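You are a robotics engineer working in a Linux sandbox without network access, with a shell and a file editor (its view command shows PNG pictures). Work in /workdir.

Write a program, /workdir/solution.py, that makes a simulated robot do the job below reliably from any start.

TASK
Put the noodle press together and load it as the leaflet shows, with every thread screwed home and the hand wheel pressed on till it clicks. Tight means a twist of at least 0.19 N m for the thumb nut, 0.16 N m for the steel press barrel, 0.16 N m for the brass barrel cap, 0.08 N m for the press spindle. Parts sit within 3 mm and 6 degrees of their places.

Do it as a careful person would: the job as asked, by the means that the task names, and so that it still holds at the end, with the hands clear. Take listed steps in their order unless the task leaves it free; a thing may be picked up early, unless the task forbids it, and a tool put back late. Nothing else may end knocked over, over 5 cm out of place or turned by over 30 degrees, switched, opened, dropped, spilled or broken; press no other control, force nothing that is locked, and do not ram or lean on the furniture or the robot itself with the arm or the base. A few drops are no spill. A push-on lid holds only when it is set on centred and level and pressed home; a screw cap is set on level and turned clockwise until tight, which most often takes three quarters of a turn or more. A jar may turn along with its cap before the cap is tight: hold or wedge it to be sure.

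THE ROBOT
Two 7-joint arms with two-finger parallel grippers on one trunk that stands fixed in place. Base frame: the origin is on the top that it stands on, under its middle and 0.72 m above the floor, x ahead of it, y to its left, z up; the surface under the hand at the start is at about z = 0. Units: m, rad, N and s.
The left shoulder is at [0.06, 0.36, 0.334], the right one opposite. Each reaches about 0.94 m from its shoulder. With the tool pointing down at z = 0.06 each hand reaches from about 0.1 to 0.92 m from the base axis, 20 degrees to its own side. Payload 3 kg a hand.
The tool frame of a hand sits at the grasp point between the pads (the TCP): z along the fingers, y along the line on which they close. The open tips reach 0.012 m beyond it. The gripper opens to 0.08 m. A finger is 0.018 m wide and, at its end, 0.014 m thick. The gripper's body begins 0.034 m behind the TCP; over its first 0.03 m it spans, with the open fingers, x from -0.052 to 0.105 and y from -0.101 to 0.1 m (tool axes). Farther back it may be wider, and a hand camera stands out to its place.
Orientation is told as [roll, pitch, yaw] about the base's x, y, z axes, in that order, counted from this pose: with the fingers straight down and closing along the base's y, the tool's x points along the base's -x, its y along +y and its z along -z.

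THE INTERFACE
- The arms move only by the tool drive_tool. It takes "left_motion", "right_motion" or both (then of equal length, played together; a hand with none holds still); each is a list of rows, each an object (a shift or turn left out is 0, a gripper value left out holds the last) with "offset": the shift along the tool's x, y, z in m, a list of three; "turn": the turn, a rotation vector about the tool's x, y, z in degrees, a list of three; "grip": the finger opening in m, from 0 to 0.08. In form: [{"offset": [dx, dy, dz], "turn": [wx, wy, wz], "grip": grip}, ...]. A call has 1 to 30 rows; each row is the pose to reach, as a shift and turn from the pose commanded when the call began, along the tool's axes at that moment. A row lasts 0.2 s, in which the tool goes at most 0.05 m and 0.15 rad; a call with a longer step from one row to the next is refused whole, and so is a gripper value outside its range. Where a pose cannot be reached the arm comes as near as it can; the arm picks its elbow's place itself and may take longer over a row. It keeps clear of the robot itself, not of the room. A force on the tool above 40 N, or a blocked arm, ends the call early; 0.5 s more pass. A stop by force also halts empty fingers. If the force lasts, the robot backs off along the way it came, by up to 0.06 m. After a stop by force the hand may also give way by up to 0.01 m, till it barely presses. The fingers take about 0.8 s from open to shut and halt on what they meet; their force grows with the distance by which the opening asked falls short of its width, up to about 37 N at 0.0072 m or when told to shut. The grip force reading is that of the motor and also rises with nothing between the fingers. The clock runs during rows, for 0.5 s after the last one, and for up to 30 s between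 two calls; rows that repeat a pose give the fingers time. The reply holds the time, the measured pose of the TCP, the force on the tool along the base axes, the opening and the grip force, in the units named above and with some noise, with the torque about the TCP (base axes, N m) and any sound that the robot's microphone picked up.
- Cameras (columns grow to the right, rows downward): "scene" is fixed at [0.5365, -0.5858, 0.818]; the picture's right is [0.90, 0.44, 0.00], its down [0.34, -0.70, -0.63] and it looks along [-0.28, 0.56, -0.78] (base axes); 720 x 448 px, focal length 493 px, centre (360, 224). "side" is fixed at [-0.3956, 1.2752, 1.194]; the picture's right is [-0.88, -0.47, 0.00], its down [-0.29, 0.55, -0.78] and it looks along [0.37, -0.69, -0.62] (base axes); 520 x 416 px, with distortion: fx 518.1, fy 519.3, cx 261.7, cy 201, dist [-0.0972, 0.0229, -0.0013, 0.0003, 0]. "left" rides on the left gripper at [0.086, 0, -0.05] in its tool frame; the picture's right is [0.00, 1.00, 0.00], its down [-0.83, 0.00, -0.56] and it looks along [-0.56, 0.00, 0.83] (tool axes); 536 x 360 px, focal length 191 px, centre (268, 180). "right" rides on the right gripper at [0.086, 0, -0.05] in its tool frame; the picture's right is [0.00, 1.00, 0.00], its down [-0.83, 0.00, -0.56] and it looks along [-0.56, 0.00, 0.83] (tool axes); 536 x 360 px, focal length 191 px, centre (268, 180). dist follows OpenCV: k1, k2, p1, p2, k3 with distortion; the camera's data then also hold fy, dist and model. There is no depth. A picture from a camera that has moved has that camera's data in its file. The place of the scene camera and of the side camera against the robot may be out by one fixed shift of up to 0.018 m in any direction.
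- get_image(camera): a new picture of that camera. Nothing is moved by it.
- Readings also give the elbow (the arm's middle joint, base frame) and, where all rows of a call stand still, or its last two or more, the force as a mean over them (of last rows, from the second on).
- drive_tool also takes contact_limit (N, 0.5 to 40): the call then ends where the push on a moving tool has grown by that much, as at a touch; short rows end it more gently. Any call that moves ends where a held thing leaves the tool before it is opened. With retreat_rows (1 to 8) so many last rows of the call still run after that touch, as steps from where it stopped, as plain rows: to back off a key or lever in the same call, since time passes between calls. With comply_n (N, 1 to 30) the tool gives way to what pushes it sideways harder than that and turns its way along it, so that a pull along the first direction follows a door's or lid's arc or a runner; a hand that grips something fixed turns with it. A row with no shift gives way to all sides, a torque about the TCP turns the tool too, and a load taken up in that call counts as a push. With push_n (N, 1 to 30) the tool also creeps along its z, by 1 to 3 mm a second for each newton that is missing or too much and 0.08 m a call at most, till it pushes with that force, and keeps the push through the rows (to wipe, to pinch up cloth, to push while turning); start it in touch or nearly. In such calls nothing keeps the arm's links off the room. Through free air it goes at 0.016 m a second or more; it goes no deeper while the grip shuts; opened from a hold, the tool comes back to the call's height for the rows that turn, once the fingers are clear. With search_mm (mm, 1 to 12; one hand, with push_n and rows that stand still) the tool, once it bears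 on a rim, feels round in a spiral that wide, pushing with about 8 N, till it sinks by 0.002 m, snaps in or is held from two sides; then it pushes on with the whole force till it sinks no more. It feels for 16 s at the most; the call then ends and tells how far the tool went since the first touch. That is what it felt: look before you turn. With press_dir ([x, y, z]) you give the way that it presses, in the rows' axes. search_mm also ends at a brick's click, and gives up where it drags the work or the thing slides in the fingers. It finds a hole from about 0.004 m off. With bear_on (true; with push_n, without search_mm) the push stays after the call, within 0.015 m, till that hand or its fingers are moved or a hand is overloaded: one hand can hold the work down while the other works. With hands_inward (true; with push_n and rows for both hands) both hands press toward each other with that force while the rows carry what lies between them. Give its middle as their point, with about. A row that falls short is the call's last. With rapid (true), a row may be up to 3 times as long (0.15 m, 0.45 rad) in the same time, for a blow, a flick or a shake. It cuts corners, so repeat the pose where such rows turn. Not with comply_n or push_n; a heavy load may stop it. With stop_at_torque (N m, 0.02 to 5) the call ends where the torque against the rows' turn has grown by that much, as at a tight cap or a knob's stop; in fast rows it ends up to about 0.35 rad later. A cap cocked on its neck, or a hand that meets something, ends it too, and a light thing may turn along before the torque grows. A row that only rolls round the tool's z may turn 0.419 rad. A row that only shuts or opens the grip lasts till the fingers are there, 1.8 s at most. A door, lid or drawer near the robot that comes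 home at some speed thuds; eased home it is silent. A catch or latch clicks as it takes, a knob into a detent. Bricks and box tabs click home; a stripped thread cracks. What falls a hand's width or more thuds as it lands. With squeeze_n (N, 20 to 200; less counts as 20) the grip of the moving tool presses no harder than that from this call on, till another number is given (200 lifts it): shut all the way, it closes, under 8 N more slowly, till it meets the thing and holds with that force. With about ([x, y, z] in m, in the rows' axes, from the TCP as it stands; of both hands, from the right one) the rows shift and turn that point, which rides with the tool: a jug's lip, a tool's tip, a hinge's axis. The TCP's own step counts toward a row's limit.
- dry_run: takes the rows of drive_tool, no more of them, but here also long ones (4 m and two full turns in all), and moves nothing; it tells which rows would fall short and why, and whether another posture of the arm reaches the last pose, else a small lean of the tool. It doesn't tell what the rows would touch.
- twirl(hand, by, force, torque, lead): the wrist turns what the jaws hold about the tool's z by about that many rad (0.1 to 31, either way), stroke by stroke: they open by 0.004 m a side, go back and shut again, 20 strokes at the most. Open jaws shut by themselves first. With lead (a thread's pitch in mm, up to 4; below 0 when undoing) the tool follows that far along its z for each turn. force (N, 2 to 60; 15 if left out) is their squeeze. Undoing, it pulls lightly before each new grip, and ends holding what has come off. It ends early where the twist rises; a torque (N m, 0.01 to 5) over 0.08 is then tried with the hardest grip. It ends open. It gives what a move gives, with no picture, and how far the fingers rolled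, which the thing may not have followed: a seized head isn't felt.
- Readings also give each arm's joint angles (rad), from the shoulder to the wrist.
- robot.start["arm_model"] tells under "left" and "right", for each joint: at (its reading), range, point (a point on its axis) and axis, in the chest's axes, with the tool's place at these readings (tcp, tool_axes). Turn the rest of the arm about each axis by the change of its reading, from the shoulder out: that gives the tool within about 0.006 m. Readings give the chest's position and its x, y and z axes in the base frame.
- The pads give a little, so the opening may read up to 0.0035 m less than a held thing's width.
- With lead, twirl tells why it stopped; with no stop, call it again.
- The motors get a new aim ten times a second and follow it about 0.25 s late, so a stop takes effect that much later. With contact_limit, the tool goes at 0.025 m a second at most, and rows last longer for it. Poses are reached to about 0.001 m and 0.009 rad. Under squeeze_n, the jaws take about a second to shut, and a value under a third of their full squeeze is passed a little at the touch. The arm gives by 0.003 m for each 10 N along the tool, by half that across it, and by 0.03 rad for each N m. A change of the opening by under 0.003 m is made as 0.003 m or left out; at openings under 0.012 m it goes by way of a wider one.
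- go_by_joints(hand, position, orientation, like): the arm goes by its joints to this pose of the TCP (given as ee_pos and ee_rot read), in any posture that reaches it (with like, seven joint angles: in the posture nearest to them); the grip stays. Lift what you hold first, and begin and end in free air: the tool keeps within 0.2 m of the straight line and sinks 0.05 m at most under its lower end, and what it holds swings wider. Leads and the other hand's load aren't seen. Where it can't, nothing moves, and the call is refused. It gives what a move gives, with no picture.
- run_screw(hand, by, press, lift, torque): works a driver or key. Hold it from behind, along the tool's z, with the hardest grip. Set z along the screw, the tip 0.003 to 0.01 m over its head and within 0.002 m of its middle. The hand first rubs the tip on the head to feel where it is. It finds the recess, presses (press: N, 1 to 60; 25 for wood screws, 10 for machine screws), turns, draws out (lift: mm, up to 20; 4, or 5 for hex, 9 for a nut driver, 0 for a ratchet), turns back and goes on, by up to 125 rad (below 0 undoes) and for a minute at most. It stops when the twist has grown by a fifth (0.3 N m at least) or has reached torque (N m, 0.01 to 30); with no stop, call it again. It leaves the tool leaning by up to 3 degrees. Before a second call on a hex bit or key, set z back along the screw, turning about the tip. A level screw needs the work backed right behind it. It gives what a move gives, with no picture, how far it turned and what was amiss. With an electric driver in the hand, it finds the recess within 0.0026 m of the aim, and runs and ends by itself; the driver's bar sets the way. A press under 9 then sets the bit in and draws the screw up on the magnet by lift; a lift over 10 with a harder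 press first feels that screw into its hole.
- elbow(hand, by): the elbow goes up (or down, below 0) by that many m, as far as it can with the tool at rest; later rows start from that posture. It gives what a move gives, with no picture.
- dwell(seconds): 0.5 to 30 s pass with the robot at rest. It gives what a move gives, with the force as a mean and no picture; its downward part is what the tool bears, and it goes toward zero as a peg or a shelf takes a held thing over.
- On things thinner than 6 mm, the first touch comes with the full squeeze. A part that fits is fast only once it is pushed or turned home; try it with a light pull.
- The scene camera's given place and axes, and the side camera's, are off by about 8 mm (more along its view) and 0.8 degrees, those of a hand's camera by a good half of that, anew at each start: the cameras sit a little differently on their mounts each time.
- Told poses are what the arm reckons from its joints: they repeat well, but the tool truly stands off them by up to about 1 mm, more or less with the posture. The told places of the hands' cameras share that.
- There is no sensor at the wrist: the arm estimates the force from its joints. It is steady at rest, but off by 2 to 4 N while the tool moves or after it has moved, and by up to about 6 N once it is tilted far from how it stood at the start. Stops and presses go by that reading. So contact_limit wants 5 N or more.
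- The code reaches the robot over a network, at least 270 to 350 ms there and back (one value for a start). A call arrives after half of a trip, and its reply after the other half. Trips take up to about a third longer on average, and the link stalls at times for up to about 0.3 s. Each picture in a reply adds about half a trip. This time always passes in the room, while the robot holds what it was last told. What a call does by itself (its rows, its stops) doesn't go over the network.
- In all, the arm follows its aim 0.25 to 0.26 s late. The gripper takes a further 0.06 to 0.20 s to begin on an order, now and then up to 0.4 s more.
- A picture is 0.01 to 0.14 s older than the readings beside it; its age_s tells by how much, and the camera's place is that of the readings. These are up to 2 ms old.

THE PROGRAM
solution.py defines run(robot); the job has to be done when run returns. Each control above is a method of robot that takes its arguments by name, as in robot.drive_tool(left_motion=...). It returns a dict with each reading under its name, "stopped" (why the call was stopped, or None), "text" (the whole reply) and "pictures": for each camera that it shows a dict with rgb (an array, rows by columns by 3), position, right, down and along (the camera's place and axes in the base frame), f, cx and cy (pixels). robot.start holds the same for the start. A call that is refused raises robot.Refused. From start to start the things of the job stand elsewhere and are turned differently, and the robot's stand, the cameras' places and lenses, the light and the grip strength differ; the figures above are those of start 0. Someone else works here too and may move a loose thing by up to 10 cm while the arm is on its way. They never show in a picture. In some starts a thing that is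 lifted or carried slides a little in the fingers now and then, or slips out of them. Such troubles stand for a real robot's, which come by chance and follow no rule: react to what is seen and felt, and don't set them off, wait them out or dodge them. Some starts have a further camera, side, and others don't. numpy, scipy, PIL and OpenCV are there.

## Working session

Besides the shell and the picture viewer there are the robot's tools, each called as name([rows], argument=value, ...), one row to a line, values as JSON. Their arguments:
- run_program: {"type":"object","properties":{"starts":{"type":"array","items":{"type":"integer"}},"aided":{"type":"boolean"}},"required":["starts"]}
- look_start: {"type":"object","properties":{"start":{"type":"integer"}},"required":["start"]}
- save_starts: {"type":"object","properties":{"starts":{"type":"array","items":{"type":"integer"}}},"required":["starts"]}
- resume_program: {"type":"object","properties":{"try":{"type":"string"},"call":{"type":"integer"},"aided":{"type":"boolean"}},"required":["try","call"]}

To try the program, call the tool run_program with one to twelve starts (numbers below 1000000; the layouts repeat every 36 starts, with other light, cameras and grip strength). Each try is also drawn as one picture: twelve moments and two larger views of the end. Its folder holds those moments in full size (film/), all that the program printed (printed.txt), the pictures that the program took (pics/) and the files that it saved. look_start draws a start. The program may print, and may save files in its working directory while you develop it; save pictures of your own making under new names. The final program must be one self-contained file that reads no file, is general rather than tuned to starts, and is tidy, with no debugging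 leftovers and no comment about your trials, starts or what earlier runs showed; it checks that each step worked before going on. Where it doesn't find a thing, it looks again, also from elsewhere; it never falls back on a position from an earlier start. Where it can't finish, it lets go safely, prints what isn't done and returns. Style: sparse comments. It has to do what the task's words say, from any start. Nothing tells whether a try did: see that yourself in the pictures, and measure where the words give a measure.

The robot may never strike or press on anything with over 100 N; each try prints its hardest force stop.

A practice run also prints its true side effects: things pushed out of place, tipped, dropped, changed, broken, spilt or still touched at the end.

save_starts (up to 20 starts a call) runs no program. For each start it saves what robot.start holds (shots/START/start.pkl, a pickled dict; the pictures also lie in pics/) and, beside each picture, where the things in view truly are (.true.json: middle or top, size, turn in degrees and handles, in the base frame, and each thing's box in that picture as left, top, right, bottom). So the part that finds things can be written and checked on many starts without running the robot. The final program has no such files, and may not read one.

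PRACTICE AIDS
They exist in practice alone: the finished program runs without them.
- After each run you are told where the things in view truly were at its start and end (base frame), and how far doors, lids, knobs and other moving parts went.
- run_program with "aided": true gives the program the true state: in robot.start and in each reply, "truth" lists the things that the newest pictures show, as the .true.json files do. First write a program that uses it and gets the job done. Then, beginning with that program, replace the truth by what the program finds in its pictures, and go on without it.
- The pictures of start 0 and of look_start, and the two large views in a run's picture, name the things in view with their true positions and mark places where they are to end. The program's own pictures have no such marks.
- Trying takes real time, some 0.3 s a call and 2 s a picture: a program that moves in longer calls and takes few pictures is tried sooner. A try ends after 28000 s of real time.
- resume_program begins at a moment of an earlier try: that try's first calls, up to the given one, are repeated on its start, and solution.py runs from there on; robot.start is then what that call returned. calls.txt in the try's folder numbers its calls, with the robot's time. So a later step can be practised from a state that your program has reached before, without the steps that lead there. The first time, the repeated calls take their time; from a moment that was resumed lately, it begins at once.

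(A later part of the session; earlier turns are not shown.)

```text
park right True [ 355.7 -697.7  294.9] [-0.43, -0.27, -0.41, 2.44, -0.13, 0.95, -0.7]
park left True [356.6 696.6 294.9] [-0.1, -0.33, -0.72, 2.44, -0.26, 0.97, -0.59]
left -0.9 0 True 0.0 [-0.88, -0.16, -0.02, 2.47, -0.0, 1.29, 0.0] [-0.23, -0.21, -0.66, 2.46, -0.11, 1.3, 0.11] [0.4 0.5 0.2] 14.0
left -0.1 0 True 0.0 [-0.08, -0.16, -0.02, 2.47, -0.0, 1.29, 0.0] [0.16, -0.17, -0.26, 2.47, -0.04, 1.29, 0.03] [-0.3 -0.1  1.1] 18.5
left 0.7 0 True 0.0 [0.72, -0.16, -0.02, 2.47, -0.0, 1.29, 0.0] [0.55, -0.16, 0.15, 2.47, 0.02, 1.29, -0.02] [ 0.7  0.3 -1.3] 23.6
left 1.3 0 True 0.0 [1.32, -0.16, -0.02, 2.47, -0.0, 1.29, 0.0] [0.92, -0.18, 0.38, 2.47, 0.06, 1.29, -0.05] [-1.8  0.5 -0.1] 28.4
left 1.1 1 True 0.0 [1.11, -0.25, -0.01, 2.61, -0.0, 0.78, -3.0] [1.08, -0.25, 0.02, 2.61, -0.0, 0.78, -3.0] [-0.7 -1.1  0.1] 37.2
left 0.6 1 True 0.0 [0.61, -0.16, -0.01, 2.46, -0.0, 0.85, -3.0] [0.81, -0.16, -0.21, 2.45, -0.04, 0.86, -2.97] [1.  0.6 0.1] 41.4
left -0.2 1 True 0.0 [-0.19, -0.29, -0.01, 2.58, -0.0, 0.84, -3.0] [0.36, -0.34, -0.56, 2.58, -0.24, 0.86, -2.82] [ 0.4  0.3 -0.1] 46.1
left -0.9 0.5 True 0.2 [-0.81, -0.23, -0.03, 2.58, -0.28, 0.83, -1.25] [-0.29, -0.27, -0.55, 2.57, -0.44, 0.88, -1.12] [-0.4 -0.1  0.6] 53.9
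park True
right -0.9 0 True 0.0 [-0.88, -0.16, -0.02, 2.47, -0.0, 1.29, 0.0] [-0.52, -0.18, -0.37, 2.46, -0.05, 1.29, 0.06] [ 0.5 -0.3  0. ] 61.1
right -0.1 0 True 0.0 [-0.08, -0.16, -0.02, 2.47, -0.0, 1.29, 0.0] [-0.11, -0.17, 0.02, 2.46, 0.0, 1.29, -0.0] [-0.2  1.1  1.1] 65.5
right 0.7 0 True 0.0 [0.72, -0.16, -0.02, 2.47, -0.0, 1.29, 0.0] [0.29, -0.18, 0.4, 2.46, 0.05, 1.29, -0.04] [ 0.1  0.6 -0.7] 69.9
right 1.3 0 True 0.0 [1.32, -0.16, -0.02, 2.47, -0.0, 1.29, 0.0] [0.6, -0.22, 0.68, 2.47, 0.12, 1.3, -0.11] [ 1.1 -0.9  0.4] 74.6
right 1.1 1 True 0.0 [1.11, -0.25, -0.01, 2.61, -0.0, 0.78, -3.0] [0.87, -0.26, 0.23, 2.61, 0.08, 0.78, -3.06] [-0.7 -0.   0.5] 84.3
right 0.6 1 True 0.0 [0.61, -0.16, -0.01, 2.46, -0.0, 0.85, -3.0] [0.61, -0.16, -0.01, 2.46, 0.0, 0.85, -3.01] [-0.2  0.1 -0.3] 88.3
right -0.2 1 True 0.0 [-0.19, -0.29, -0.01, 2.58, -0.0, 0.84, -3.0] [0.17, -0.3, -0.36, 2.58, -0.15, 0.85, -2.88] [-0.9  0.8 -1.3] 93.6
right -0.9 0.5 True 0.2 [-0.81, -0.23, -0.03, 2.58, -0.28, 0.83, -1.25] [-0.43, -0.24, -0.41, 2.58, -0.38, 0.86, -1.17] [ 0.5 -0.1 -1.4] 101.2
park True
== saved survey call 78 t 105.3
dry real s 37.703768253326416

start 39: the program ran to its end; ended at 127 s after 138 calls; force stops 0; side effects: none; picture: runs/012_start39/film.png
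truly, at the start (base frame, m): press leg middle [0.434, 0.307, 0.048], turned -106.0 degrees; press leg middle [0.42, 0.259, 0.048], turned -106.0 degrees; green catch dish middle [0.121, 0.03, 0.011], turned -94.0 degrees; blue press bridge middle [0.43, 0.048, 0.01], turned -79.0 degrees; pierced brass die middle [0.361, -0.116, 0.004], turned -52.0 degrees; red seal ring middle [0.111, -0.075, 0.004], turned -162.0 degrees; rice dough plug middle [0.283, -0.115, 0.017], turned 54.0 degrees; wooden piston middle [0.178, 0.136, 0.011], turned 147.0 degrees; thumb nut middle [0.114, 0.23, 0.008], turned -38.0 degrees; thumb nut middle [0.239, 0.114, 0.008], turned -141.0 degrees; steel press barrel middle [0.352, -0.253, 0.032], turned -32.0 degrees; brass barrel cap middle [0.12, -0.217, 0.013], turned -112.0 degrees; press spindle middle [0.186, 0.239, 0.011], turned 115.0 degrees; black hand wheel middle [0.443, -0.174, 0.009], turned 70.0 degrees; leaflet middle [0.614, 0.006, 0.121], turned -88.0 degrees; pan support middle [0.357, 0.463, 0.048], turned 0.0 degrees
truly, at the end (base frame, m): press leg middle [0.434, 0.307, 0.048], turned -106.0 degrees; press leg middle [0.42, 0.259, 0.048], turned -106.0 degrees; green catch dish middle [0.121, 0.03, 0.011], turned -94.0 degrees; blue press bridge middle [0.43, 0.048, 0.01], turned -79.0 degrees; pierced brass die middle [0.361, -0.116, 0.004], turned -52.0 degrees; red seal ring middle [0.111, -0.075, 0.004], turned -162.0 degrees; rice dough plug middle [0.283, -0.115, 0.017], turned 54.0 degrees; wooden piston middle [0.178, 0.136, 0.011], turned 147.0 degrees; thumb nut middle [0.114, 0.23, 0.008], turned -38.0 degrees; thumb nut middle [0.239, 0.114, 0.008], turned -141.0 degrees; steel press barrel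 middle [0.352, -0.253, 0.032], turned -32.0 degrees; brass barrel cap middle [0.12, -0.217, 0.013], turned -112.0 degrees; press spindle middle [0.186, 0.239, 0.011], turned 115.0 degrees; black hand wheel middle [0.443, -0.174, 0.009], turned 70.0 degrees; burner frame middle [0.326, 0.72, 0.023], turned -90.0 degrees; pan support middle [0.357, 0.551, 0.048], turned 0.0 degrees
12, 1.129]']
    drive_tool  ['head pan, tilt: [-0.012, 1.129]']
    drive_tool  ['head pan, tilt: [-0.012, 1.129]']
left -0.9 0.5 True 0.2 [-0.81, -0.23, -0.03, 2.58, -0.28, 0.83, -1.25] [-0.48, -0.25, -0.36, 2.58, -0.38, 0.86, -1.18] [-0.5 -0.6  0.1] 54.6
    drive_tool  ['head pan, tilt: [-0.012, 1.129]']
    drive_tool  ['head pan, tilt: [-0.012, 1.129]']
park True
    drive_tool  ['head pan, tilt: [-0.012, 1.129]']
right -0.9 0 True 0.0 [-0.88, -0.16, -0.02, 2.47, -0.0, 1.29, 0.0] [-0.31, -0.2, -0.58, 2.47, -0.1, 1.3, 0.09] [-1.8 -0.  -0.4] 62.6
    drive_tool  ['head pan, tilt: [-0.012, 1.129]']
    drive_tool  ['head pan, tilt: [-0.012, 1.129]']
right -0.1 0 True 0.0 [-0.08, -0.16, -0.02, 2.47, -0.0, 1.29, 0.0] [0.08, -0.16, -0.18, 2.46, -0.03, 1.29, 0.02] [ 0.5 -1.   0.4] 67.0
    drive_tool  ['head pan, tilt: [-0.012, 1.129]']
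    drive_tool  ['head pan, tilt: [-0.012, 1.129]']
right 0.7 0 True 0.0 [0.72, -0.16, -0.02, 2.47, -0.0, 1.29, 0.0] [0.48, -0.17, 0.22, 2.46, 0.03, 1.29, -0.02] [0.6 0.4 0.1] 71.7
    drive_tool  ['head pan, tilt: [-0.012, 1.129]']
    drive_tool  ['head pan, tilt: [-0.012, 1.129]']
right 1.3 0 True 0.0 [1.32, -0.16, -0.02, 2.47, -0.0, 1.29, 0.0] [0.78, -0.19, 0.52, 2.46, 0.08, 1.3, -0.08] [-0.4 -0.2  0.4] 76.0
    drive_tool  ['head pan, tilt: [-0.012, 1.129]']
    drive_tool  ['head pan, tilt: [-0.012, 1.129]']
    drive_tool  ['head pan, tilt: [-0.012, 1.129]']
right 1.1 1 True 0.0 [1.11, -0.25, -0.01, 2.61, -0.0, 0.78, -3.0] [0.98, -0.25, 0.12, 2.6, 0.04, 0.79, -3.03] [ 0.4 -0.4  0. ] 84.9
    drive_tool  ['head pan, tilt: [-0.012, 1.129]']
    drive_tool  ['head pan, tilt: [-0.012, 1.129]']
right 0.6 1 True 0.0 [0.61, -0.16, -0.01, 2.46, -0.0, 0.85, -3.0] [0.71, -0.17, -0.11, 2.46, -0.02, 0.85, -2.99] [ 0.4 -0.1  0.2] 89.1
    drive_tool  ['head pan, tilt: [-0.012, 1.129]']
    drive_tool  ['head pan, tilt: [-0.012, 1.129]']
right -0.2 1 True 0.0 [-0.19, -0.29, -0.01, 2.58, -0.0, 0.84, -3.0] [0.29, -0.32, -0.5, 2.58, -0.2, 0.86, -2.85] [-1.2 -0.9 -0.4] 93.9
    drive_tool  ['head pan, tilt: [-0.012, 1.129]']
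    drive_tool  ['head pan, tilt: [-0.012, 1.129]']
    drive_tool  ['head pan, tilt: [-0.012, 1.129]']
right -0.9 0.5 True 0.2 [-0.81, -0.23, -0.03, 2.58, -0.28, 0.83, -1.25] [-0.34, -0.26, -0.5, 2.57, -0.42, 0.87, -1.14] [1.  0.5 0. ] 101.8
    drive_tool  ['head pan, tilt: [-0.012, 1.129]']
    drive_tool  ['head pan, tilt: [-0.012, 1.129]']
park True
== saved survey call 78 t 106.1
dry real s 40.57105588912964

start 40: the program ran to its end; ended at 126 s after 138 calls; force stops 0; side effects: none; picture: runs/012_start40/film.png
truly, at the start (base frame, m): press leg middle [0.421, 0.267, 0.048], turned -88.0 degrees; press leg middle [0.423, 0.217, 0.048], turned -88.0 degrees; green catch dish middle [0.161, 0.087, 0.011], turned -47.0 degrees; blue press bridge middle [0.426, 0.024, 0.01], turned 102.0 degrees; pierced brass die middle [0.084, -0.178, 0.004], turned -162.0 degrees; red seal ring middle [0.424, -0.397, 0.004], turned 25.0 degrees; rice dough plug middle [0.168, -0.075, 0.017], turned 168.0 degrees; wooden piston middle [0.316, -0.294, 0.011], turned -83.0 degrees; thumb nut middle [0.287, 0.207, 0.008], turned -164.0 degrees; thumb nut middle [0.29, 0.299, 0.008], turned -58.0 degrees; steel press barrel middle [0.368, -0.197, 0.032], turned 152.0 degrees; brass barrel cap middle [0.178, -0.184, 0.013], turned 101.0 degrees; press spindle middle [0.327, 0.136, 0.011], turned 164.0 degrees; black hand wheel middle [0.32, -0.36, 0.009], turned -171.0 degrees; pan support middle [0.357, 0.457, 0.048], turned 0.0 degrees; pan support middle [0.357, 0.413, 0.048], turned 0.0 degrees
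truly, at the end (base frame, m): press leg middle [0.421, 0.267, 0.048], turned -88.0 degrees; press leg middle [0.423, 0.217, 0.048], turned -88.0 degrees; green catch dish middle [0.161, 0.087, 0.011], turned -47.0 degrees; blue press bridge middle [0.426, 0.024, 0.01], turned 102.0 degrees; pierced brass die middle [0.084, -0.178, 0.004], turned -162.0 degrees; red seal ring middle [0.424, -0.397, 0.004], turned 25.0 degrees; rice dough plug middle [0.168, -0.075, 0.017], turned 168.0 degrees; wooden piston middle [0.316, -0.294, 0.011], turned -83.0 degrees; thumb nut middle [0.287, 0.207, 0.008], turned -164.0 degrees; thumb nut middle [0.29, 0.299, 0.008], turned -58.0 degrees; steel press barrel middle [0.368, -0.197, 0.032], turned 152.0 degrees; brass barrel cap middle [0.178, -0.184, 0.013], turned 101.0 degrees; press spindle middle [0.327, 0.136, 0.011], turned 164.0 degrees; black hand wheel middle [0.32, -0.36, 0.009], turned -171.0 degrees; burner frame middle [0.326, 0.67, 0.023], turned -90.0 degrees; small dough ball middle [0.22, -0.725, 0.021], turned -20.0 degrees
truly, parts that move: second left window handle turns from 0 (shut) to 90 (open) degrees: 0 at the start, 0 to 0 on the way, 0 at the end
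park left True [356.3 697.7 295.1] [-0.5, -0.27, -0.35, 2.45, -0.11, 0.94, -0.72]
park right True [ 356.3 -697.5  294.2] [-0.27, -0.3, -0.57, 2.45, -0.19, 0.95, -0.66]
left -0.9 0 True 0.0 [-0.88, -0.16, -0.02, 2.47, -0.0, 1.29, 0.0] [-0.59, -0.17, -0.31, 2.46, -0.04, 1.29, 0.04] [ 0.3 -0.3  0.2] 12.9
left -0.1 0 True 0.0 [-0.08, -0.16, -0.02, 2.47, -0.0, 1.29, 0.0] [-0.18, -0.17, 0.08, 2.46, 0.01, 1.29, -0.01] [-0.5 -0.2 -0.2] 17.6
left 0.7 0 True 0.0 [0.72, -0.16, -0.02, 2.47, -0.0, 1.29, 0.0] [0.24, -0.18, 0.46, 2.47, 0.07, 1.29, -0.07] [-0.8 -0.2 -0.3] 22.4
left 1.3 0 True 0.0 [1.32, -0.16, -0.02, 2.47, -0.0, 1.29, 0.0] [0.5, -0.23, 0.79, 2.46, 0.13, 1.31, -0.13] [ 0.1 -0.9  0.4] 26.6
left 1.1 1 True 0.0 [1.11, -0.25, -0.01, 2.61, -0.0, 0.78, -3.0] [0.82, -0.26, 0.29, 2.61, 0.11, 0.78, -3.08] [-0.2  0.2  0. ] 35.6
left 0.6 1 True 0.0 [0.61, -0.17, -0.01, 2.46, -0.0, 0.85, -3.0] [0.55, -0.16, 0.05, 2.46, 0.02, 0.85, -3.02] [0.8 0.5 0.2] 39.9
left -0.2 1 True 0.0 [-0.19, -0.29, -0.01, 2.58, -0.0, 0.84, -3.0] [0.12, -0.3, -0.32, 2.58, -0.13, 0.85, -2.9] [-0.1  0.1  0.7] 44.6
left -0.9 0.5 True 0.2 [-0.81, -0.23, -0.03, 2.58, -0.28, 0.84, -1.25] [-0.47, -0.24, -0.37, 2.58, -0.38, 0.86, -1.18] [-0.3  0.3 -0.5] 52.6
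park True
right -0.9 0 True 0.0 [-0.88, -0.16, -0.02, 2.47, -0.0, 1.29, 0.0] [-0.38, -0.19, -0.51, 2.47, -0.08, 1.3, 0.09] [0.3 0.7 0.6] 59.7
right -0.1 0 True 0.0 [-0.08, -0.16, -0.02, 2.47, -0.0, 1.29, 0.0] [0.02, -0.17, -0.12, 2.46, -0.01, 1.3, 0.01] [0.2 0.3 1.5] 64.4
right 0.7 0 True 0.0 [0.72, -0.16, -0.02, 2.47, -0.0, 1.29, 0.0] [0.42, -0.17, 0.28, 2.47, 0.04, 1.29, -0.04] [-1.2  0.2 -0.4] 69.0
right 1.3 0 True 0.0 [1.32, -0.16, -0.02, 2.47, -0.0, 1.29, 0.0] [0.72, -0.19, 0.57, 2.46, 0.09, 1.3, -0.08] [0.1 0.6 0.1] 73.2
right 1.1 1 True 0.0 [1.11, -0.25, -0.01, 2.61, -0.0, 0.78, -3.0] [0.94, -0.25, 0.16, 2.61, 0.05, 0.78, -3.04] [-1.   0.4 -0.5] 82.1
right 0.6 1 True 0.0 [0.61, -0.17, -0.01, 2.46, -0.0, 0.85, -3.0] [0.67, -0.16, -0.07, 2.45, -0.02, 0.86, -2.99] [ 0.7 -0.4 -0.7] 86.3
right -0.2 1 True 0.0 [-0.19, -0.29, -0.01, 2.58, -0.0, 0.84, -3.0] [0.26, -0.32, -0.46, 2.58, -0.19, 0.86, -2.85] [-0.   1.  -0.1] 91.9
right -0.9 0.5 True 0.2 [-0.81, -0.23, -0.03, 2.58, -0.28, 0.84, -1.25] [-0.36, -0.26, -0.48, 2.57, -0.42, 0.87, -1.14] [-0.2 -0.  -0.5] 100.6
park True
== saved survey call 78 t 104.9
dry real s 40.91776466369629

start 41: the program ran to its end; ended at 131 s after 139 calls; force stops 0; side effects: none; picture: runs/012_start41/film.png
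truly, at the start (base frame, m): press leg middle [0.353, -0.182, 0.048], turned -67.0 degrees; press leg middle [0.372, -0.228, 0.048], turned -67.0 degrees; green catch dish middle [0.24, -0.257, 0.011], turned 34.0 degrees; blue press bridge middle [0.425, -0.44, 0.01], turned 80.0 degrees; pierced brass die middle [0.294, -0.555, 0.004], turned -123.0 degrees; red seal ring middle [0.358, -0.749, 0.004], turned -137.0 degrees; rice dough plug middle [0.096, -0.551, 0.017], turned -6.0 degrees; wooden piston middle [0.2, -0.645, 0.011], turned -175.0 degrees; thumb nut middle [0.105, -0.217, 0.008], turned 6.0 degrees; thumb nut middle [0.101, -0.124, 0.008], turned -80.0 degrees; steel press barrel middle [0.494, -0.763, 0.032], turned 127.0 degrees; brass barrel cap middle [0.158, -0.462, 0.013], turned 130.0 degrees; press spindle middle [0.509, -0.152, 0.011], turned -149.0 degrees; black hand wheel middle [0.383, -0.585, 0.009], turned -34.0 degrees; pan support middle [0.357, -0.031, 0.048], turned 0.0 degrees; pan support middle [0.357, 0.013, 0.048], turned 0.0 degrees
truly, at the end (base frame, m): press leg middle [0.353, -0.182, 0.048], turned -67.0 degrees; press leg middle [0.372, -0.228, 0.048], turned -67.0 degrees; green catch dish middle [0.24, -0.257, 0.011], turned 34.0 degrees; blue press bridge middle [0.425, -0.44, 0.01], turned 80.0 degrees; pierced brass die middle [0.294, -0.555, 0.004], turned -123.0 degrees; red seal ring middle [0.358, -0.749, 0.004], turned -137.0 degrees; rice dough plug middle [0.096, -0.551, 0.017], turned -6.0 degrees; wooden piston middle [0.2, -0.645, 0.011], turned -175.0 degrees; thumb nut middle [0.105, -0.217, 0.008], turned 6.0 degrees; thumb nut middle [0.101, -0.124, 0.008], turned -80.0 degrees; steel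 press barrel middle [0.494, -0.763, 0.032], turned 127.0 degrees; brass barrel cap middle [0.158, -0.462, 0.013], turned 130.0 degrees; press spindle middle [0.509, -0.152, 0.011], turned -149.0 degrees; black hand wheel middle [0.383, -0.585, 0.009], turned -34.0 degrees; leaflet middle [0.605, -0.442, 0.121], turned -90.0 degrees
park right True [ 356.6 -697.7  294. ] [-1.23, -0.27, 0.37, 2.45, 0.11, 0.94, -0.89]
park left True [355.5 696.8 295.4] [-0.3, -0.29, -0.53, 2.45, -0.18, 0.96, -0.66]
left -0.9 0 True 0.0 [-0.88, -0.16, -0.02, 2.47, -0.0, 1.29, 0.0] [-0.41, -0.18, -0.48, 2.46, -0.07, 1.29, 0.08] [ 0.8  0.3 -0.5] 14.8
left -0.1 0 True 0.0 [-0.08, -0.16, -0.02, 2.47, -0.0, 1.29, 0.0] [-0.01, -0.17, -0.09, 2.47, -0.02, 1.29, 0.02] [-0.  -0.6  0.5] 19.5
left 0.7 0 True 0.0 [0.72, -0.16, -0.02, 2.47, -0.0, 1.29, 0.0] [0.39, -0.18, 0.3, 2.47, 0.04, 1.29, -0.05] [-0.8  0.2  0.1] 24.1
left 1.3 0 True 0.0 [1.32, -0.16, -0.02, 2.47, -0.0, 1.29, 0.0] [0.7, -0.2, 0.6, 2.47, 0.1, 1.3, -0.09] [-0.5  0.2 -0.6] 28.4
left 1.1 1 True 0.0 [1.11, -0.25, -0.01, 2.61, -0.0, 0.78, -3.0] [0.93, -0.25, 0.18, 2.6, 0.06, 0.79, -3.05] [0.7 0.3 0.1] 37.5
left 0.6 1 True 0.0 [0.61, -0.17, -0.01, 2.46, -0.0, 0.85, -3.0] [0.66, -0.17, -0.06, 2.46, -0.01, 0.85, -2.99] [ 0.   0.6 -0.2] 42.0
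left -0.2 1 True 0.0 [-0.19, -0.29, -0.01, 2.58, -0.0, 0.84, -3.0] [0.21, -0.31, -0.42, 2.58, -0.16, 0.86, -2.88] [-1.   0.3  0.3] 46.9
left -0.9 0.5 True 0.2 [-0.81, -0.23, -0.03, 2.58, -0.28, 0.84, -1.25] [-0.4, -0.25, -0.44, 2.57, -0.4, 0.87, -1.16] [ 0.3 -0.1 -0.2] 55.0
park True
right -0.9 0 True 0.0 [-0.88, -0.16, -0.02, 2.47, -0.0, 1.29, 0.0] [-1.36, -0.18, 0.45, 2.47, 0.07, 1.29, -0.07] [-0.3  0.8 -0.4] 62.5
right -0.1 0 True 0.0 [-0.08, -0.16, -0.02, 2.47, -0.0, 1.29, 0.0] [-0.98, -0.24, 0.87, 2.46, 0.16, 1.31, -0.14] [ 1.3 -0.1 -0.3] 67.3
right 0.7 0 True 0.0 [0.72, -0.16, -0.02, 2.47, -0.0, 1.29, 0.0] [-0.48, -0.42, 1.15, 2.46, 0.31, 1.35, -0.3] [-1.6 -0.  -0.3] 71.9
right 1.3 0 True 0.0 [1.32, -0.16, -0.02, 2.47, -0.0, 1.29, 0.0] [-0.02, -0.58, 1.26, 2.44, 0.45, 1.4, -0.43] [-0.1  0.1  0.3] 76.2
right 1.1 1 True 0.0 [1.11, -0.25, -0.01, 2.61, -0.0, 0.78, -3.0] [0.57, -0.29, 0.54, 2.6, 0.21, 0.8, -3.16] [ 0.5 -0.5  0.2] 85.3
right 0.6 1 True 0.0 [0.61, -0.17, -0.01, 2.46, -0.0, 0.85, -3.0] [0.3, -0.17, 0.3, 2.46, 0.06, 0.86, -3.05] [-0.5 -0.3 -0.8] 90.2
right -0.2 1 True 0.0 [-0.19, -0.29, -0.01, 2.58, -0.0, 0.84, -3.0] [-0.14, -0.29, -0.06, 2.59, -0.02, 0.85, -2.98] [-1.4  0.6 -0.3] 95.2
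right -0.9 0.5 True 0.2 [-0.81, -0.23, -0.03, 2.58, -0.28, 0.84, -1.25] [-0.74, -0.23, -0.09, 2.58, -0.3, 0.84, -1.23] [ 0.3  0.6 -0.3] 104.0
park True
== saved survey call 79 t 108.6
dry real s 42.70957350730896

start 42: the program ran to its end; ended at 134 s after 138 calls; force stops 0; side effects: none; picture: runs/012_start42/film.png
truly, at the start (base frame, m): press leg middle [0.335, 0.29, 0.048], turned -81.0 degrees; press leg middle [0.343, 0.24, 0.048], turned -81.0 degrees; green catch dish middle [0.079, 0.108, 0.011], turned -89.0 degrees; blue press bridge middle [0.385, 0.0, 0.01], turned -90.0 degrees; pierced brass die middle [0.162, -0.168, 0.004], turned -60.0 degrees; red seal ring middle [0.206, -0.306, 0.004], turned 107.0 degrees; rice dough plug middle [0.313, -0.365, 0.017], turned 9.0 degrees; wooden piston middle [0.385, -0.153, 0.011], turned -138.0 degrees; thumb nut middle [0.199, 0.214, 0.008], turned 92.0 degrees; thumb nut middle [0.187, 0.128, 0.008], turned -31.0 degrees; steel press barrel middle [0.403, -0.351, 0.032], turned 6.0 degrees; brass barrel cap middle [-0.015, -0.185, 0.013], turned 95.0 degrees; press spindle middle [0.322, 0.024, 0.015], turned -32.0 degrees; black hand wheel middle [0.106, -0.029, 0.009], turned -29.0 degrees; leaflet middle [0.552, -0.051, 0.121], turned -89.0 degrees; leg rack middle [0.343, 0.24, 0.011], turned -81.0 degrees
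truly, at the end (base frame, m): press leg middle [0.335, 0.29, 0.048], turned -81.0 degrees; press leg middle [0.343, 0.24, 0.048], turned -81.0 degrees; green catch dish middle [0.079, 0.108, 0.011], turned -89.0 degrees; blue press bridge middle [0.385, 0.0, 0.01], turned -90.0 degrees; pierced brass die middle [0.162, -0.168, 0.004], turned -60.0 degrees; red seal ring middle [0.206, -0.306, 0.004], turned 107.0 degrees; rice dough plug middle [0.313, -0.365, 0.017], turned 9.0 degrees; wooden piston middle [0.385, -0.153, 0.011], turned -138.0 degrees; thumb nut middle [0.199, 0.214, 0.008], turned 92.0 degrees; thumb nut middle [0.187, 0.128, 0.008], turned -31.0 degrees; steel press barrel middle [0.403, -0.351, 0.032], turned 6.0 degrees; brass barrel cap middle [-0.015, -0.185, 0.013], turned 95.0 degrees; press spindle middle [0.322, 0.024, 0.015], turned -32.0 degrees; black hand wheel middle [0.106, -0.029, 0.009], turned -29.0 degrees; leaflet middle [0.539, 0.67, 0.121], turned -90.0 degrees; burner frame middle [0.276, 0.67, 0.023], turned -90.0 degrees
[-0.115, 1.131]']
    drive_tool  ['head pan, tilt: [-0.115, 1.131]']
    drive_tool  ['head pan, tilt: [-0.115, 1.131]']
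left -0.9 0.5 True 0.2 [-0.81, -0.23, -0.03, 2.58, -0.28, 0.83, -1.25] [-0.43, -0.25, -0.41, 2.58, -0.4, 0.87, -1.15] [ 0.5 -0.9  0.3] 54.6
    drive_tool  ['head pan, tilt: [-0.115, 1.131]']
    drive_tool  ['head pan, tilt: [-0.115, 1.131]']
park True
    drive_tool  ['head pan, tilt: [-0.115, 1.131]']
right -0.9 0 True 0.0 [-0.88, -0.16, -0.02, 2.47, -0.0, 1.29, 0.0] [-0.46, -0.18, -0.44, 2.46, -0.07, 1.3, 0.06] [-1.1  0.2  0.1] 62.2
    drive_tool  ['head pan, tilt: [-0.115, 1.131]']
    drive_tool  ['head pan, tilt: [-0.115, 1.131]']
right -0.1 0 True 0.0 [-0.08, -0.16, -0.02, 2.47, -0.0, 1.29, 0.0] [-0.05, -0.16, -0.05, 2.47, -0.01, 1.29, 0.0] [-0.  -0.2 -1. ] 67.1
    drive_tool  ['head pan, tilt: [-0.115, 1.131]']
    drive_tool  ['head pan, tilt: [-0.115, 1.131]']
right 0.7 0 True 0.0 [0.72, -0.16, -0.02, 2.47, -0.0, 1.29, 0.0] [0.35, -0.17, 0.34, 2.46, 0.05, 1.29, -0.04] [ 0.6 -0.  -1. ] 72.1
    drive_tool  ['head pan, tilt: [-0.115, 1.131]']
    drive_tool  ['head pan, tilt: [-0.115, 1.131]']
right 1.3 0 True 0.0 [1.32, -0.16, -0.02, 2.47, -0.0, 1.29, 0.0] [0.66, -0.21, 0.63, 2.46, 0.1, 1.3, -0.1] [-0.7 -0.9  0.9] 76.5
    drive_tool  ['head pan, tilt: [-0.115, 1.131]']
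    drive_tool  ['head pan, tilt: [-0.115, 1.131]']
    drive_tool  ['head pan, tilt: [-0.115, 1.131]']
right 1.1 1 True 0.0 [1.11, -0.25, -0.01, 2.61, -0.0, 0.78, -3.0] [0.91, -0.25, 0.2, 2.6, 0.06, 0.79, -3.04] [0.5 0.3 0.1] 85.8
    drive_tool  ['head pan, tilt: [-0.115, 1.131]']
    drive_tool  ['head pan, tilt: [-0.115, 1.131]']
right 0.6 1 True 0.0 [0.61, -0.16, -0.01, 2.46, -0.0, 0.85, -3.0] [0.64, -0.16, -0.04, 2.46, -0.0, 0.84, -3.0] [ 0.2 -0.5 -0.9] 90.3
    drive_tool  ['head pan, tilt: [-0.115, 1.131]']
    drive_tool  ['head pan, tilt: [-0.115, 1.131]']
right -0.2 1 True 0.0 [-0.19, -0.29, -0.01, 2.58, -0.0, 0.84, -3.0] [0.2, -0.3, -0.4, 2.57, -0.16, 0.86, -2.88] [0.8 0.9 0.6] 96.0
    drive_tool  ['head pan, tilt: [-0.115, 1.131]']
    drive_tool  ['head pan, tilt: [-0.115, 1.131]']
    drive_tool  ['head pan, tilt: [-0.115, 1.131]']
right -0.9 0.5 True 0.2 [-0.81, -0.23, -0.03, 2.58, -0.28, 0.83, -1.25] [-0.42, -0.26, -0.42, 2.58, -0.4, 0.86, -1.16] [-0.8  0.1 -0.1] 105.0
    drive_tool  ['head pan, tilt: [-0.115, 1.131]']
    drive_tool  ['head pan, tilt: [-0.115, 1.131]']
park True
== saved survey call 78 t 109.4
dry real s 42.75148248672485

start 43: the program ran to its end; ended at 126 s after 138 calls; force stops 0; side effects: none; picture: runs/012_start43/film.png
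truly, at the start (base frame, m): press leg middle [0.419, 0.386, 0.048], turned -107.0 degrees; press leg middle [0.405, 0.338, 0.048], turned -107.0 degrees; green catch dish middle [0.159, 0.06, 0.011], turned 79.0 degrees; blue press bridge middle [0.14, 0.19, 0.01], turned 172.0 degrees; pierced brass die middle [0.219, -0.054, 0.004], turned 66.0 degrees; red seal ring middle [0.12, -0.219, 0.004], turned 149.0 degrees; rice dough plug middle [0.318, -0.231, 0.017], turned -107.0 degrees; wooden piston middle [0.404, -0.078, 0.011], turned -80.0 degrees; thumb nut middle [0.318, 0.312, 0.008], turned 148.0 degrees; thumb nut middle [0.404, 0.089, 0.008], turned 179.0 degrees; steel press barrel middle [0.472, -0.219, 0.032], turned -76.0 degrees; brass barrel cap middle [0.329, -0.153, 0.013], turned -95.0 degrees; press spindle middle [0.433, 0.16, 0.011], turned 167.0 degrees; black hand wheel middle [0.316, -0.049, 0.009], turned 115.0 degrees; pan support middle [0.357, 0.469, 0.048], turned 0.0 degrees; pan support middle [0.357, 0.513, 0.048], turned 0.0 degrees
truly, at the end (base frame, m): press leg middle [0.419, 0.386, 0.048], turned -107.0 degrees; press leg middle [0.405, 0.338, 0.048], turned -107.0 degrees; green catch dish middle [0.159, 0.06, 0.011], turned 79.0 degrees; blue press bridge middle [0.14, 0.19, 0.01], turned 172.0 degrees; pierced brass die middle [0.219, -0.054, 0.004], turned 66.0 degrees; rice dough plug middle [0.318, -0.231, 0.017], turned -107.0 degrees; wooden piston middle [0.404, -0.078, 0.011], turned -80.0 degrees; thumb nut middle [0.318, 0.312, 0.008], turned 148.0 degrees; thumb nut middle [0.404, 0.089, 0.008], turned 179.0 degrees; steel press barrel middle [0.472, -0.219, 0.032], turned -76.0 degrees; brass barrel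 cap middle [0.329, -0.153, 0.013], turned -95.0 degrees; press spindle middle [0.433, 0.16, 0.011], turned 167.0 degrees; black hand wheel middle [0.316, -0.049, 0.009], turned 115.0 degrees; pan support middle [0.357, 0.601, 0.048], turned 0.0 degrees; pan support middle [0.357, 0.557, 0.048], turned 0.0 degrees; leaflet middle [0.459, -0.84, 0.121], turned -90.0 degrees
truly, parts that move: second left window handle turns from 0 (shut) to 90 (open) degrees: 0 at the start, 0 to 0 on the way, 0 at the end
park left True [355.8 697.2 294.2] [-0.47, -0.27, -0.38, 2.45, -0.12, 0.95, -0.71]
park right True [ 356.3 -697.6  294.5] [-0.28, -0.3, -0.56, 2.45, -0.19, 0.95, -0.65]
left -0.9 0 True 0.0 [-0.88, -0.16, -0.02, 2.47, -0.0, 1.29, 0.0] [-0.56, -0.18, -0.33, 2.47, -0.05, 1.29, 0.05] [-0.4  0.3  0.3] 13.1
left -0.1 0 True 0.0 [-0.08, -0.16, -0.02, 2.47, -0.0, 1.29, 0.0] [-0.15, -0.16, 0.05, 2.46, 0.01, 1.29, -0.0] [ 0.5 -0.1  0.5] 17.6
left 0.7 0 True 0.0 [0.72, -0.16, -0.02, 2.47, -0.0, 1.29, 0.0] [0.26, -0.18, 0.44, 2.46, 0.06, 1.29, -0.06] [ 0.4 -0.4  0.2] 22.2
left 1.3 0 True 0.0 [1.32, -0.16, -0.02, 2.47, -0.0, 1.29, 0.0] [0.58, -0.23, 0.72, 2.47, 0.12, 1.3, -0.12] [-1.2  1.3 -0.2] 26.4
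left 1.1 1 True 0.0 [1.11, -0.25, -0.01, 2.61, -0.0, 0.78, -3.0] [0.86, -0.26, 0.25, 2.61, 0.09, 0.78, -3.06] [-0.  -0.5  0.3] 35.4
left 0.6 1 True 0.0 [0.61, -0.16, -0.01, 2.46, -0.0, 0.85, -3.0] [0.59, -0.16, 0.01, 2.46, 0.0, 0.85, -3.0] [-0.6 -0.2 -0.3] 40.2
left -0.2 1 True 0.0 [-0.19, -0.29, -0.01, 2.58, -0.0, 0.84, -3.0] [0.11, -0.3, -0.31, 2.59, -0.12, 0.84, -2.9] [-1.2  0.7 -0.3] 45.6
left -0.9 0.5 True 0.2 [-0.81, -0.23, -0.03, 2.58, -0.28, 0.83, -1.25] [-0.48, -0.25, -0.36, 2.58, -0.38, 0.86, -1.18] [ 0.5 -0.3  0.5] 53.5
park True
right -0.9 0 True 0.0 [-0.88, -0.16, -0.02, 2.47, -0.0, 1.29, 0.0] [-0.39, -0.19, -0.5, 2.46, -0.08, 1.29, 0.08] [ 0.  -0.1 -0.4] 60.8
right -0.1 0 True 0.0 [-0.08, -0.16, -0.02, 2.47, -0.0, 1.29, 0.0] [0.01, -0.16, -0.11, 2.46, -0.01, 1.3, 0.02] [0.6 0.6 1. ] 65.3
right 0.7 0 True 0.0 [0.72, -0.16, -0.02, 2.47, -0.0, 1.29, 0.0] [0.41, -0.18, 0.29, 2.47, 0.04, 1.28, -0.04] [-0.3 -0.2 -0.6] 69.9
right 1.3 0 True 0.0 [1.32, -0.16, -0.02, 2.47, -0.0, 1.29, 0.0] [0.71, -0.2, 0.58, 2.46, 0.09, 1.3, -0.09] [-0.8 -0.4 -0.1] 74.0
right 1.1 1 True 0.0 [1.11, -0.25, -0.01, 2.61, -0.0, 0.78, -3.0] [0.94, -0.25, 0.16, 2.61, 0.06, 0.78, -3.05] [ 0.3 -0.  -0.4] 82.9
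right 0.6 1 True 0.0 [0.61, -0.16, -0.01, 2.46, -0.0, 0.85, -3.0] [0.67, -0.16, -0.07, 2.45, -0.01, 0.86, -2.99] [ 0.3 -0.3 -0.1] 87.0
right -0.2 1 True 0.0 [-0.19, -0.29, -0.01, 2.58, -0.0, 0.84, -3.0] [0.22, -0.31, -0.43, 2.58, -0.16, 0.85, -2.88] [ 0.7  0.7 -0.5] 92.3
right -0.9 0.5 True 0.2 [-0.81, -0.23, -0.03, 2.58, -0.28, 0.83, -1.25] [-0.4, -0.26, -0.45, 2.58, -0.4, 0.87, -1.16] [-0.3  0.3 -0.2] 100.9
park True
== saved survey call 78 t 105.2
dry real s 40.75969433784485

start 44: the program ran to its end; ended at 126 s after 137 calls; force stops 0; side effects: none; picture: runs/012_start44/film.png
truly, at the start (base frame, m): press leg middle [0.423, 0.166, 0.048], turned -79.0 degrees; press leg middle [0.432, 0.117, 0.048], turned -79.0 degrees; green catch dish middle [0.309, 0.193, 0.011], turned 2.0 degrees; blue press bridge middle [0.12, 0.069, 0.01], turned 100.0 degrees; pierced brass die middle [0.204, -0.102, 0.004], turned 123.0 degrees; red seal ring middle [0.171, -0.191, 0.004], turned 147.0 degrees; rice dough plug middle [0.307, -0.218, 0.017], turned -129.0 degrees; wooden piston middle [0.386, -0.368, 0.011], turned 178.0 degrees; thumb nut middle [0.222, 0.046, 0.008], turned -63.0 degrees; thumb nut middle [0.203, 0.216, 0.008], turned 78.0 degrees; steel press barrel middle [0.504, -0.313, 0.032], turned 178.0 degrees; brass barrel cap middle [0.445, -0.029, 0.013], turned -141.0 degrees; press spindle middle [0.553, 0.222, 0.011], turned 10.0 degrees; black hand wheel middle [0.394, -0.249, 0.009], turned -113.0 degrees; leaflet middle [0.622, -0.04, 0.121], turned -89.0 degrees; pan support middle [0.357, 0.413, 0.048], turned 0.0 degrees
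truly, at the end (base frame, m): press leg middle [0.423, 0.166, 0.048], turned -79.0 degrees; press leg middle [0.432, 0.117, 0.048], turned -79.0 degrees; green catch dish middle [0.309, 0.193, 0.011], turned 2.0 degrees; blue press bridge middle [0.12, 0.069, 0.01], turned 100.0 degrees; pierced brass die middle [0.204, -0.102, 0.004], turned 123.0 degrees; red seal ring middle [0.171, -0.191, 0.004], turned 147.0 degrees; rice dough plug middle [0.307, -0.218, 0.017], turned -129.0 degrees; wooden piston middle [0.386, -0.368, 0.011], turned 178.0 degrees; thumb nut middle [0.222, 0.046, 0.008], turned -63.0 degrees; thumb nut middle [0.203, 0.216, 0.008], turned 78.0 degrees; steel press barrel middle [0.504, -0.313, 0.032], turned 178.0 degrees; brass barrel cap middle [0.445, -0.029, 0.013], turned -141.0 degrees; press spindle middle [0.553, 0.222, 0.011], turned 10.0 degrees; black hand wheel middle [0.394, -0.249, 0.009], turned -113.0 degrees; burner frame middle [0.326, 0.67, 0.023], turned -90.0 degrees; small dough ball middle [0.22, -0.725, 0.021], turned -20.0 degrees
park left True [356.3 697.8 293.5] [-0.44, -0.27, -0.4, 2.45, -0.13, 0.95, -0.71]
park right True [ 356.6 -697.2  294.3] [-0.29, -0.29, -0.54, 2.44, -0.18, 0.96, -0.66]
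left -0.9 0 True 0.0 [-0.88, -0.16, -0.02, 2.47, -0.0, 1.29, 0.0] [-0.54, -0.17, -0.36, 2.46, -0.05, 1.29, 0.05] [0.2 1.3 0. ] 13.8
left -0.1 0 True 0.0 [-0.08, -0.16, -0.02, 2.47, -0.0, 1.29, 0.0] [-0.13, -0.16, 0.03, 2.46, 0.0, 1.29, 0.0] [-0.   1.3 -0.8] 19.0
left 0.7 0 True 0.0 [0.72, -0.16, -0.02, 2.47, -0.0, 1.29, 0.0] [0.28, -0.18, 0.41, 2.47, 0.06, 1.28, -0.06] [-0.   0.4  0.1] 24.3
left 1.3 0 True 0.0 [1.32, -0.16, -0.02, 2.47, -0.0, 1.29, 0.0] [0.6, -0.21, 0.69, 2.46, 0.12, 1.3, -0.12] [0.8 0.4 0.8] 29.1
left 1.1 1 True 0.0 [1.11, -0.25, -0.01, 2.61, -0.0, 0.78, -3.0] [0.87, -0.26, 0.23, 2.6, 0.09, 0.79, -3.07] [0.6 0.2 0.6] 38.7
left 0.6 1 True 0.0 [0.61, -0.16, -0.01, 2.46, -0.0, 0.85, -3.0] [0.6, -0.16, 0.0, 2.46, -0.0, 0.85, -3.0] [-0.3 -0.3  0.3] 42.8
left -0.2 1 True 0.0 [-0.19, -0.29, -0.01, 2.58, -0.0, 0.84, -3.0] [0.16, -0.3, -0.36, 2.58, -0.14, 0.86, -2.88] [-0.7 -0.2 -0.7] 48.1
left -0.9 0.5 True 0.2 [-0.81, -0.23, -0.03, 2.58, -0.28, 0.83, -1.25] [-0.44, -0.25, -0.41, 2.57, -0.38, 0.86, -1.17] [ 1.   0.  -0.7] 55.7
park True
right -0.9 0 True 0.0 [-0.88, -0.16, -0.02, 2.47, -0.0, 1.29, 0.0] [-0.4, -0.19, -0.49, 2.47, -0.08, 1.29, 0.07] [ 0.6 -0.4 -0.4] 62.9
right -0.1 0 True 0.0 [-0.08, -0.16, -0.02, 2.47, -0.0, 1.29, 0.0] [-0.0, -0.16, -0.1, 2.46, -0.01, 1.3, 0.01] [0.9 0.2 0.3] 67.3
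right 0.7 0 True 0.0 [0.72, -0.16, -0.02, 2.47, -0.0, 1.29, 0.0] [0.4, -0.17, 0.3, 2.47, 0.04, 1.29, -0.04] [ 0.1 -0.2  0.1] 71.9
right 1.3 0 True 0.0 [1.32, -0.16, -0.02, 2.47, -0.0, 1.29, 0.0] [0.7, -0.2, 0.59, 2.47, 0.09, 1.3, -0.1] [-0.4 -0.7  0.3] 76.2
right 1.1 1 True 0.0 [1.11, -0.25, -0.01, 2.61, -0.0, 0.78, -3.0] [0.93, -0.25, 0.17, 2.6, 0.06, 0.79, -3.05] [-0.3 -0.6  0. ] 85.0
right 0.6 1 True 0.0 [0.61, -0.16, -0.01, 2.46, -0.0, 0.85, -3.0] [0.66, -0.17, -0.06, 2.46, -0.01, 0.85, -2.99] [ 0.4 -0.2  0.7] 89.3
right -0.2 1 True 0.0 [-0.19, -0.29, -0.01, 2.58, -0.0, 0.84, -3.0] [0.22, -0.31, -0.42, 2.58, -0.16, 0.85, -2.88] [ 0.2 -0.5  0.1] 93.9
right -0.9 0.5 True 0.2 [-0.81, -0.23, -0.03, 2.58, -0.28, 0.83, -1.25] [-0.4, -0.25, -0.44, 2.57, -0.4, 0.87, -1.15] [ 0.1  0.2 -0.3] 101.8
park True
== saved survey call 77 t 106.0
dry real s 34.894978284835815

start 45: the program ran to its end; ended at 129 s after 139 calls; force stops 0; side effects: none; picture: runs/012_start45/film.png
truly, at the start (base frame, m): press leg middle [0.447, 0.345, 0.048], turned -97.0 degrees; press leg middle [0.442, 0.296, 0.048], turned -97.0 degrees; green catch dish middle [0.165, 0.194, 0.011], turned 146.0 degrees; blue press bridge middle [0.436, 0.097, 0.01], turned -98.0 degrees; pierced brass die middle [0.336, -0.047, 0.004], turned 175.0 degrees; red seal ring middle [0.234, -0.092, 0.004], turned -168.0 degrees; rice dough plug middle [0.162, -0.217, 0.017], turned 141.0 degrees; wooden piston middle [0.108, 0.069, 0.011], turned -28.0 degrees; thumb nut middle [0.303, 0.264, 0.008], turned 160.0 degrees; thumb nut middle [0.226, -0.005, 0.008], turned -175.0 degrees; steel press barrel middle [0.331, -0.302, 0.032], turned -170.0 degrees; brass barrel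 cap middle [0.314, -0.187, 0.013], turned 156.0 degrees; press spindle middle [0.279, 0.359, 0.011], turned 101.0 degrees; black hand wheel middle [0.434, -0.069, 0.009], turned -138.0 degrees; leaflet middle [0.62, 0.052, 0.121], turned -90.0 degrees; pan support middle [0.357, 0.469, 0.048], turned 0.0 degrees
truly, at the end (base frame, m): press leg middle [0.447, 0.345, 0.048], turned -97.0 degrees; press leg middle [0.442, 0.296, 0.048], turned -97.0 degrees; green catch dish middle [0.165, 0.194, 0.011], turned 146.0 degrees; blue press bridge middle [0.436, 0.097, 0.01], turned -98.0 degrees; pierced brass die middle [0.336, -0.047, 0.004], turned 175.0 degrees; red seal ring middle [0.234, -0.092, 0.004], turned -168.0 degrees; rice dough plug middle [0.162, -0.217, 0.017], turned 141.0 degrees; wooden piston middle [0.108, 0.069, 0.011], turned -28.0 degrees; thumb nut middle [0.303, 0.264, 0.008], turned 160.0 degrees; thumb nut middle [0.226, -0.005, 0.008], turned -175.0 degrees; steel press barrel middle [0.331, -0.302, 0.032], turned -170.0 degrees; brass barrel cap middle [0.314, -0.187, 0.013], turned 156.0 degrees; press spindle middle [0.279, 0.359, 0.011], turned 101.0 degrees; black hand wheel middle [0.434, -0.069, 0.009], turned -138.0 degrees; pan support middle [0.357, 0.601, 0.048], turned 0.0 degrees; pan support middle [0.357, 0.557, 0.048], turned 0.0 degrees
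park left True [356.5 697.8 295.1] [-0.44, -0.27, -0.39, 2.44, -0.12, 0.95, -0.7]
park right True [ 356.3 -696.2  294.5] [-0.28, -0.3, -0.55, 2.44, -0.18, 0.96, -0.65]
left -0.9 0 True 0.0 [-0.88, -0.16, -0.02, 2.47, -0.0, 1.29, 0.0] [-0.54, -0.18, -0.35, 2.46, -0.05, 1.29, 0.05] [0.4 0.3 0.3] 15.6
left -0.1 0 True 0.0 [-0.08, -0.16, -0.02, 2.47, -0.0, 1.29, 0.0] [-0.13, -0.17, 0.03, 2.47, 0.0, 1.29, -0.0] [-1.  -1.  -0.4] 20.4
left 0.7 0 True 0.0 [0.72, -0.16, -0.02, 2.47, -0.0, 1.29, 0.0] [0.28, -0.18, 0.42, 2.46, 0.06, 1.3, -0.06] [ 0.4 -0.1  0.9] 25.0
left 1.3 0 True 0.0 [1.32, -0.16, -0.02, 2.47, -0.0, 1.29, 0.0] [0.59, -0.22, 0.7, 2.47, 0.12, 1.3, -0.11] [-1.5  0.5 -0.6] 29.1
left 1.1 1 True 0.0 [1.11, -0.25, -0.01, 2.61, -0.0, 0.78, -3.0] [0.86, -0.26, 0.24, 2.61, 0.09, 0.79, -3.06] [-0.1  0.3  0.3] 38.2
left 0.6 1 True 0.0 [0.61, -0.16, -0.01, 2.46, -0.0, 0.85, -3.0] [0.59, -0.16, 0.0, 2.45, 0.0, 0.85, -3.0] [ 0.6 -0.2  0.2] 42.5
left -0.2 1 True 0.0 [-0.19, -0.29, -0.01, 2.58, -0.0, 0.84, -3.0] [0.16, -0.3, -0.36, 2.58, -0.14, 0.85, -2.89] [-0.7 -0.1 -0.5] 47.4
left -0.9 0.5 True 0.2 [-0.81, -0.23, -0.03, 2.58, -0.28, 0.83, -1.25] [-0.48, -0.25, -0.36, 2.58, -0.39, 0.86, -1.17] [ 0.  -0.4  0.7] 55.4
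park True
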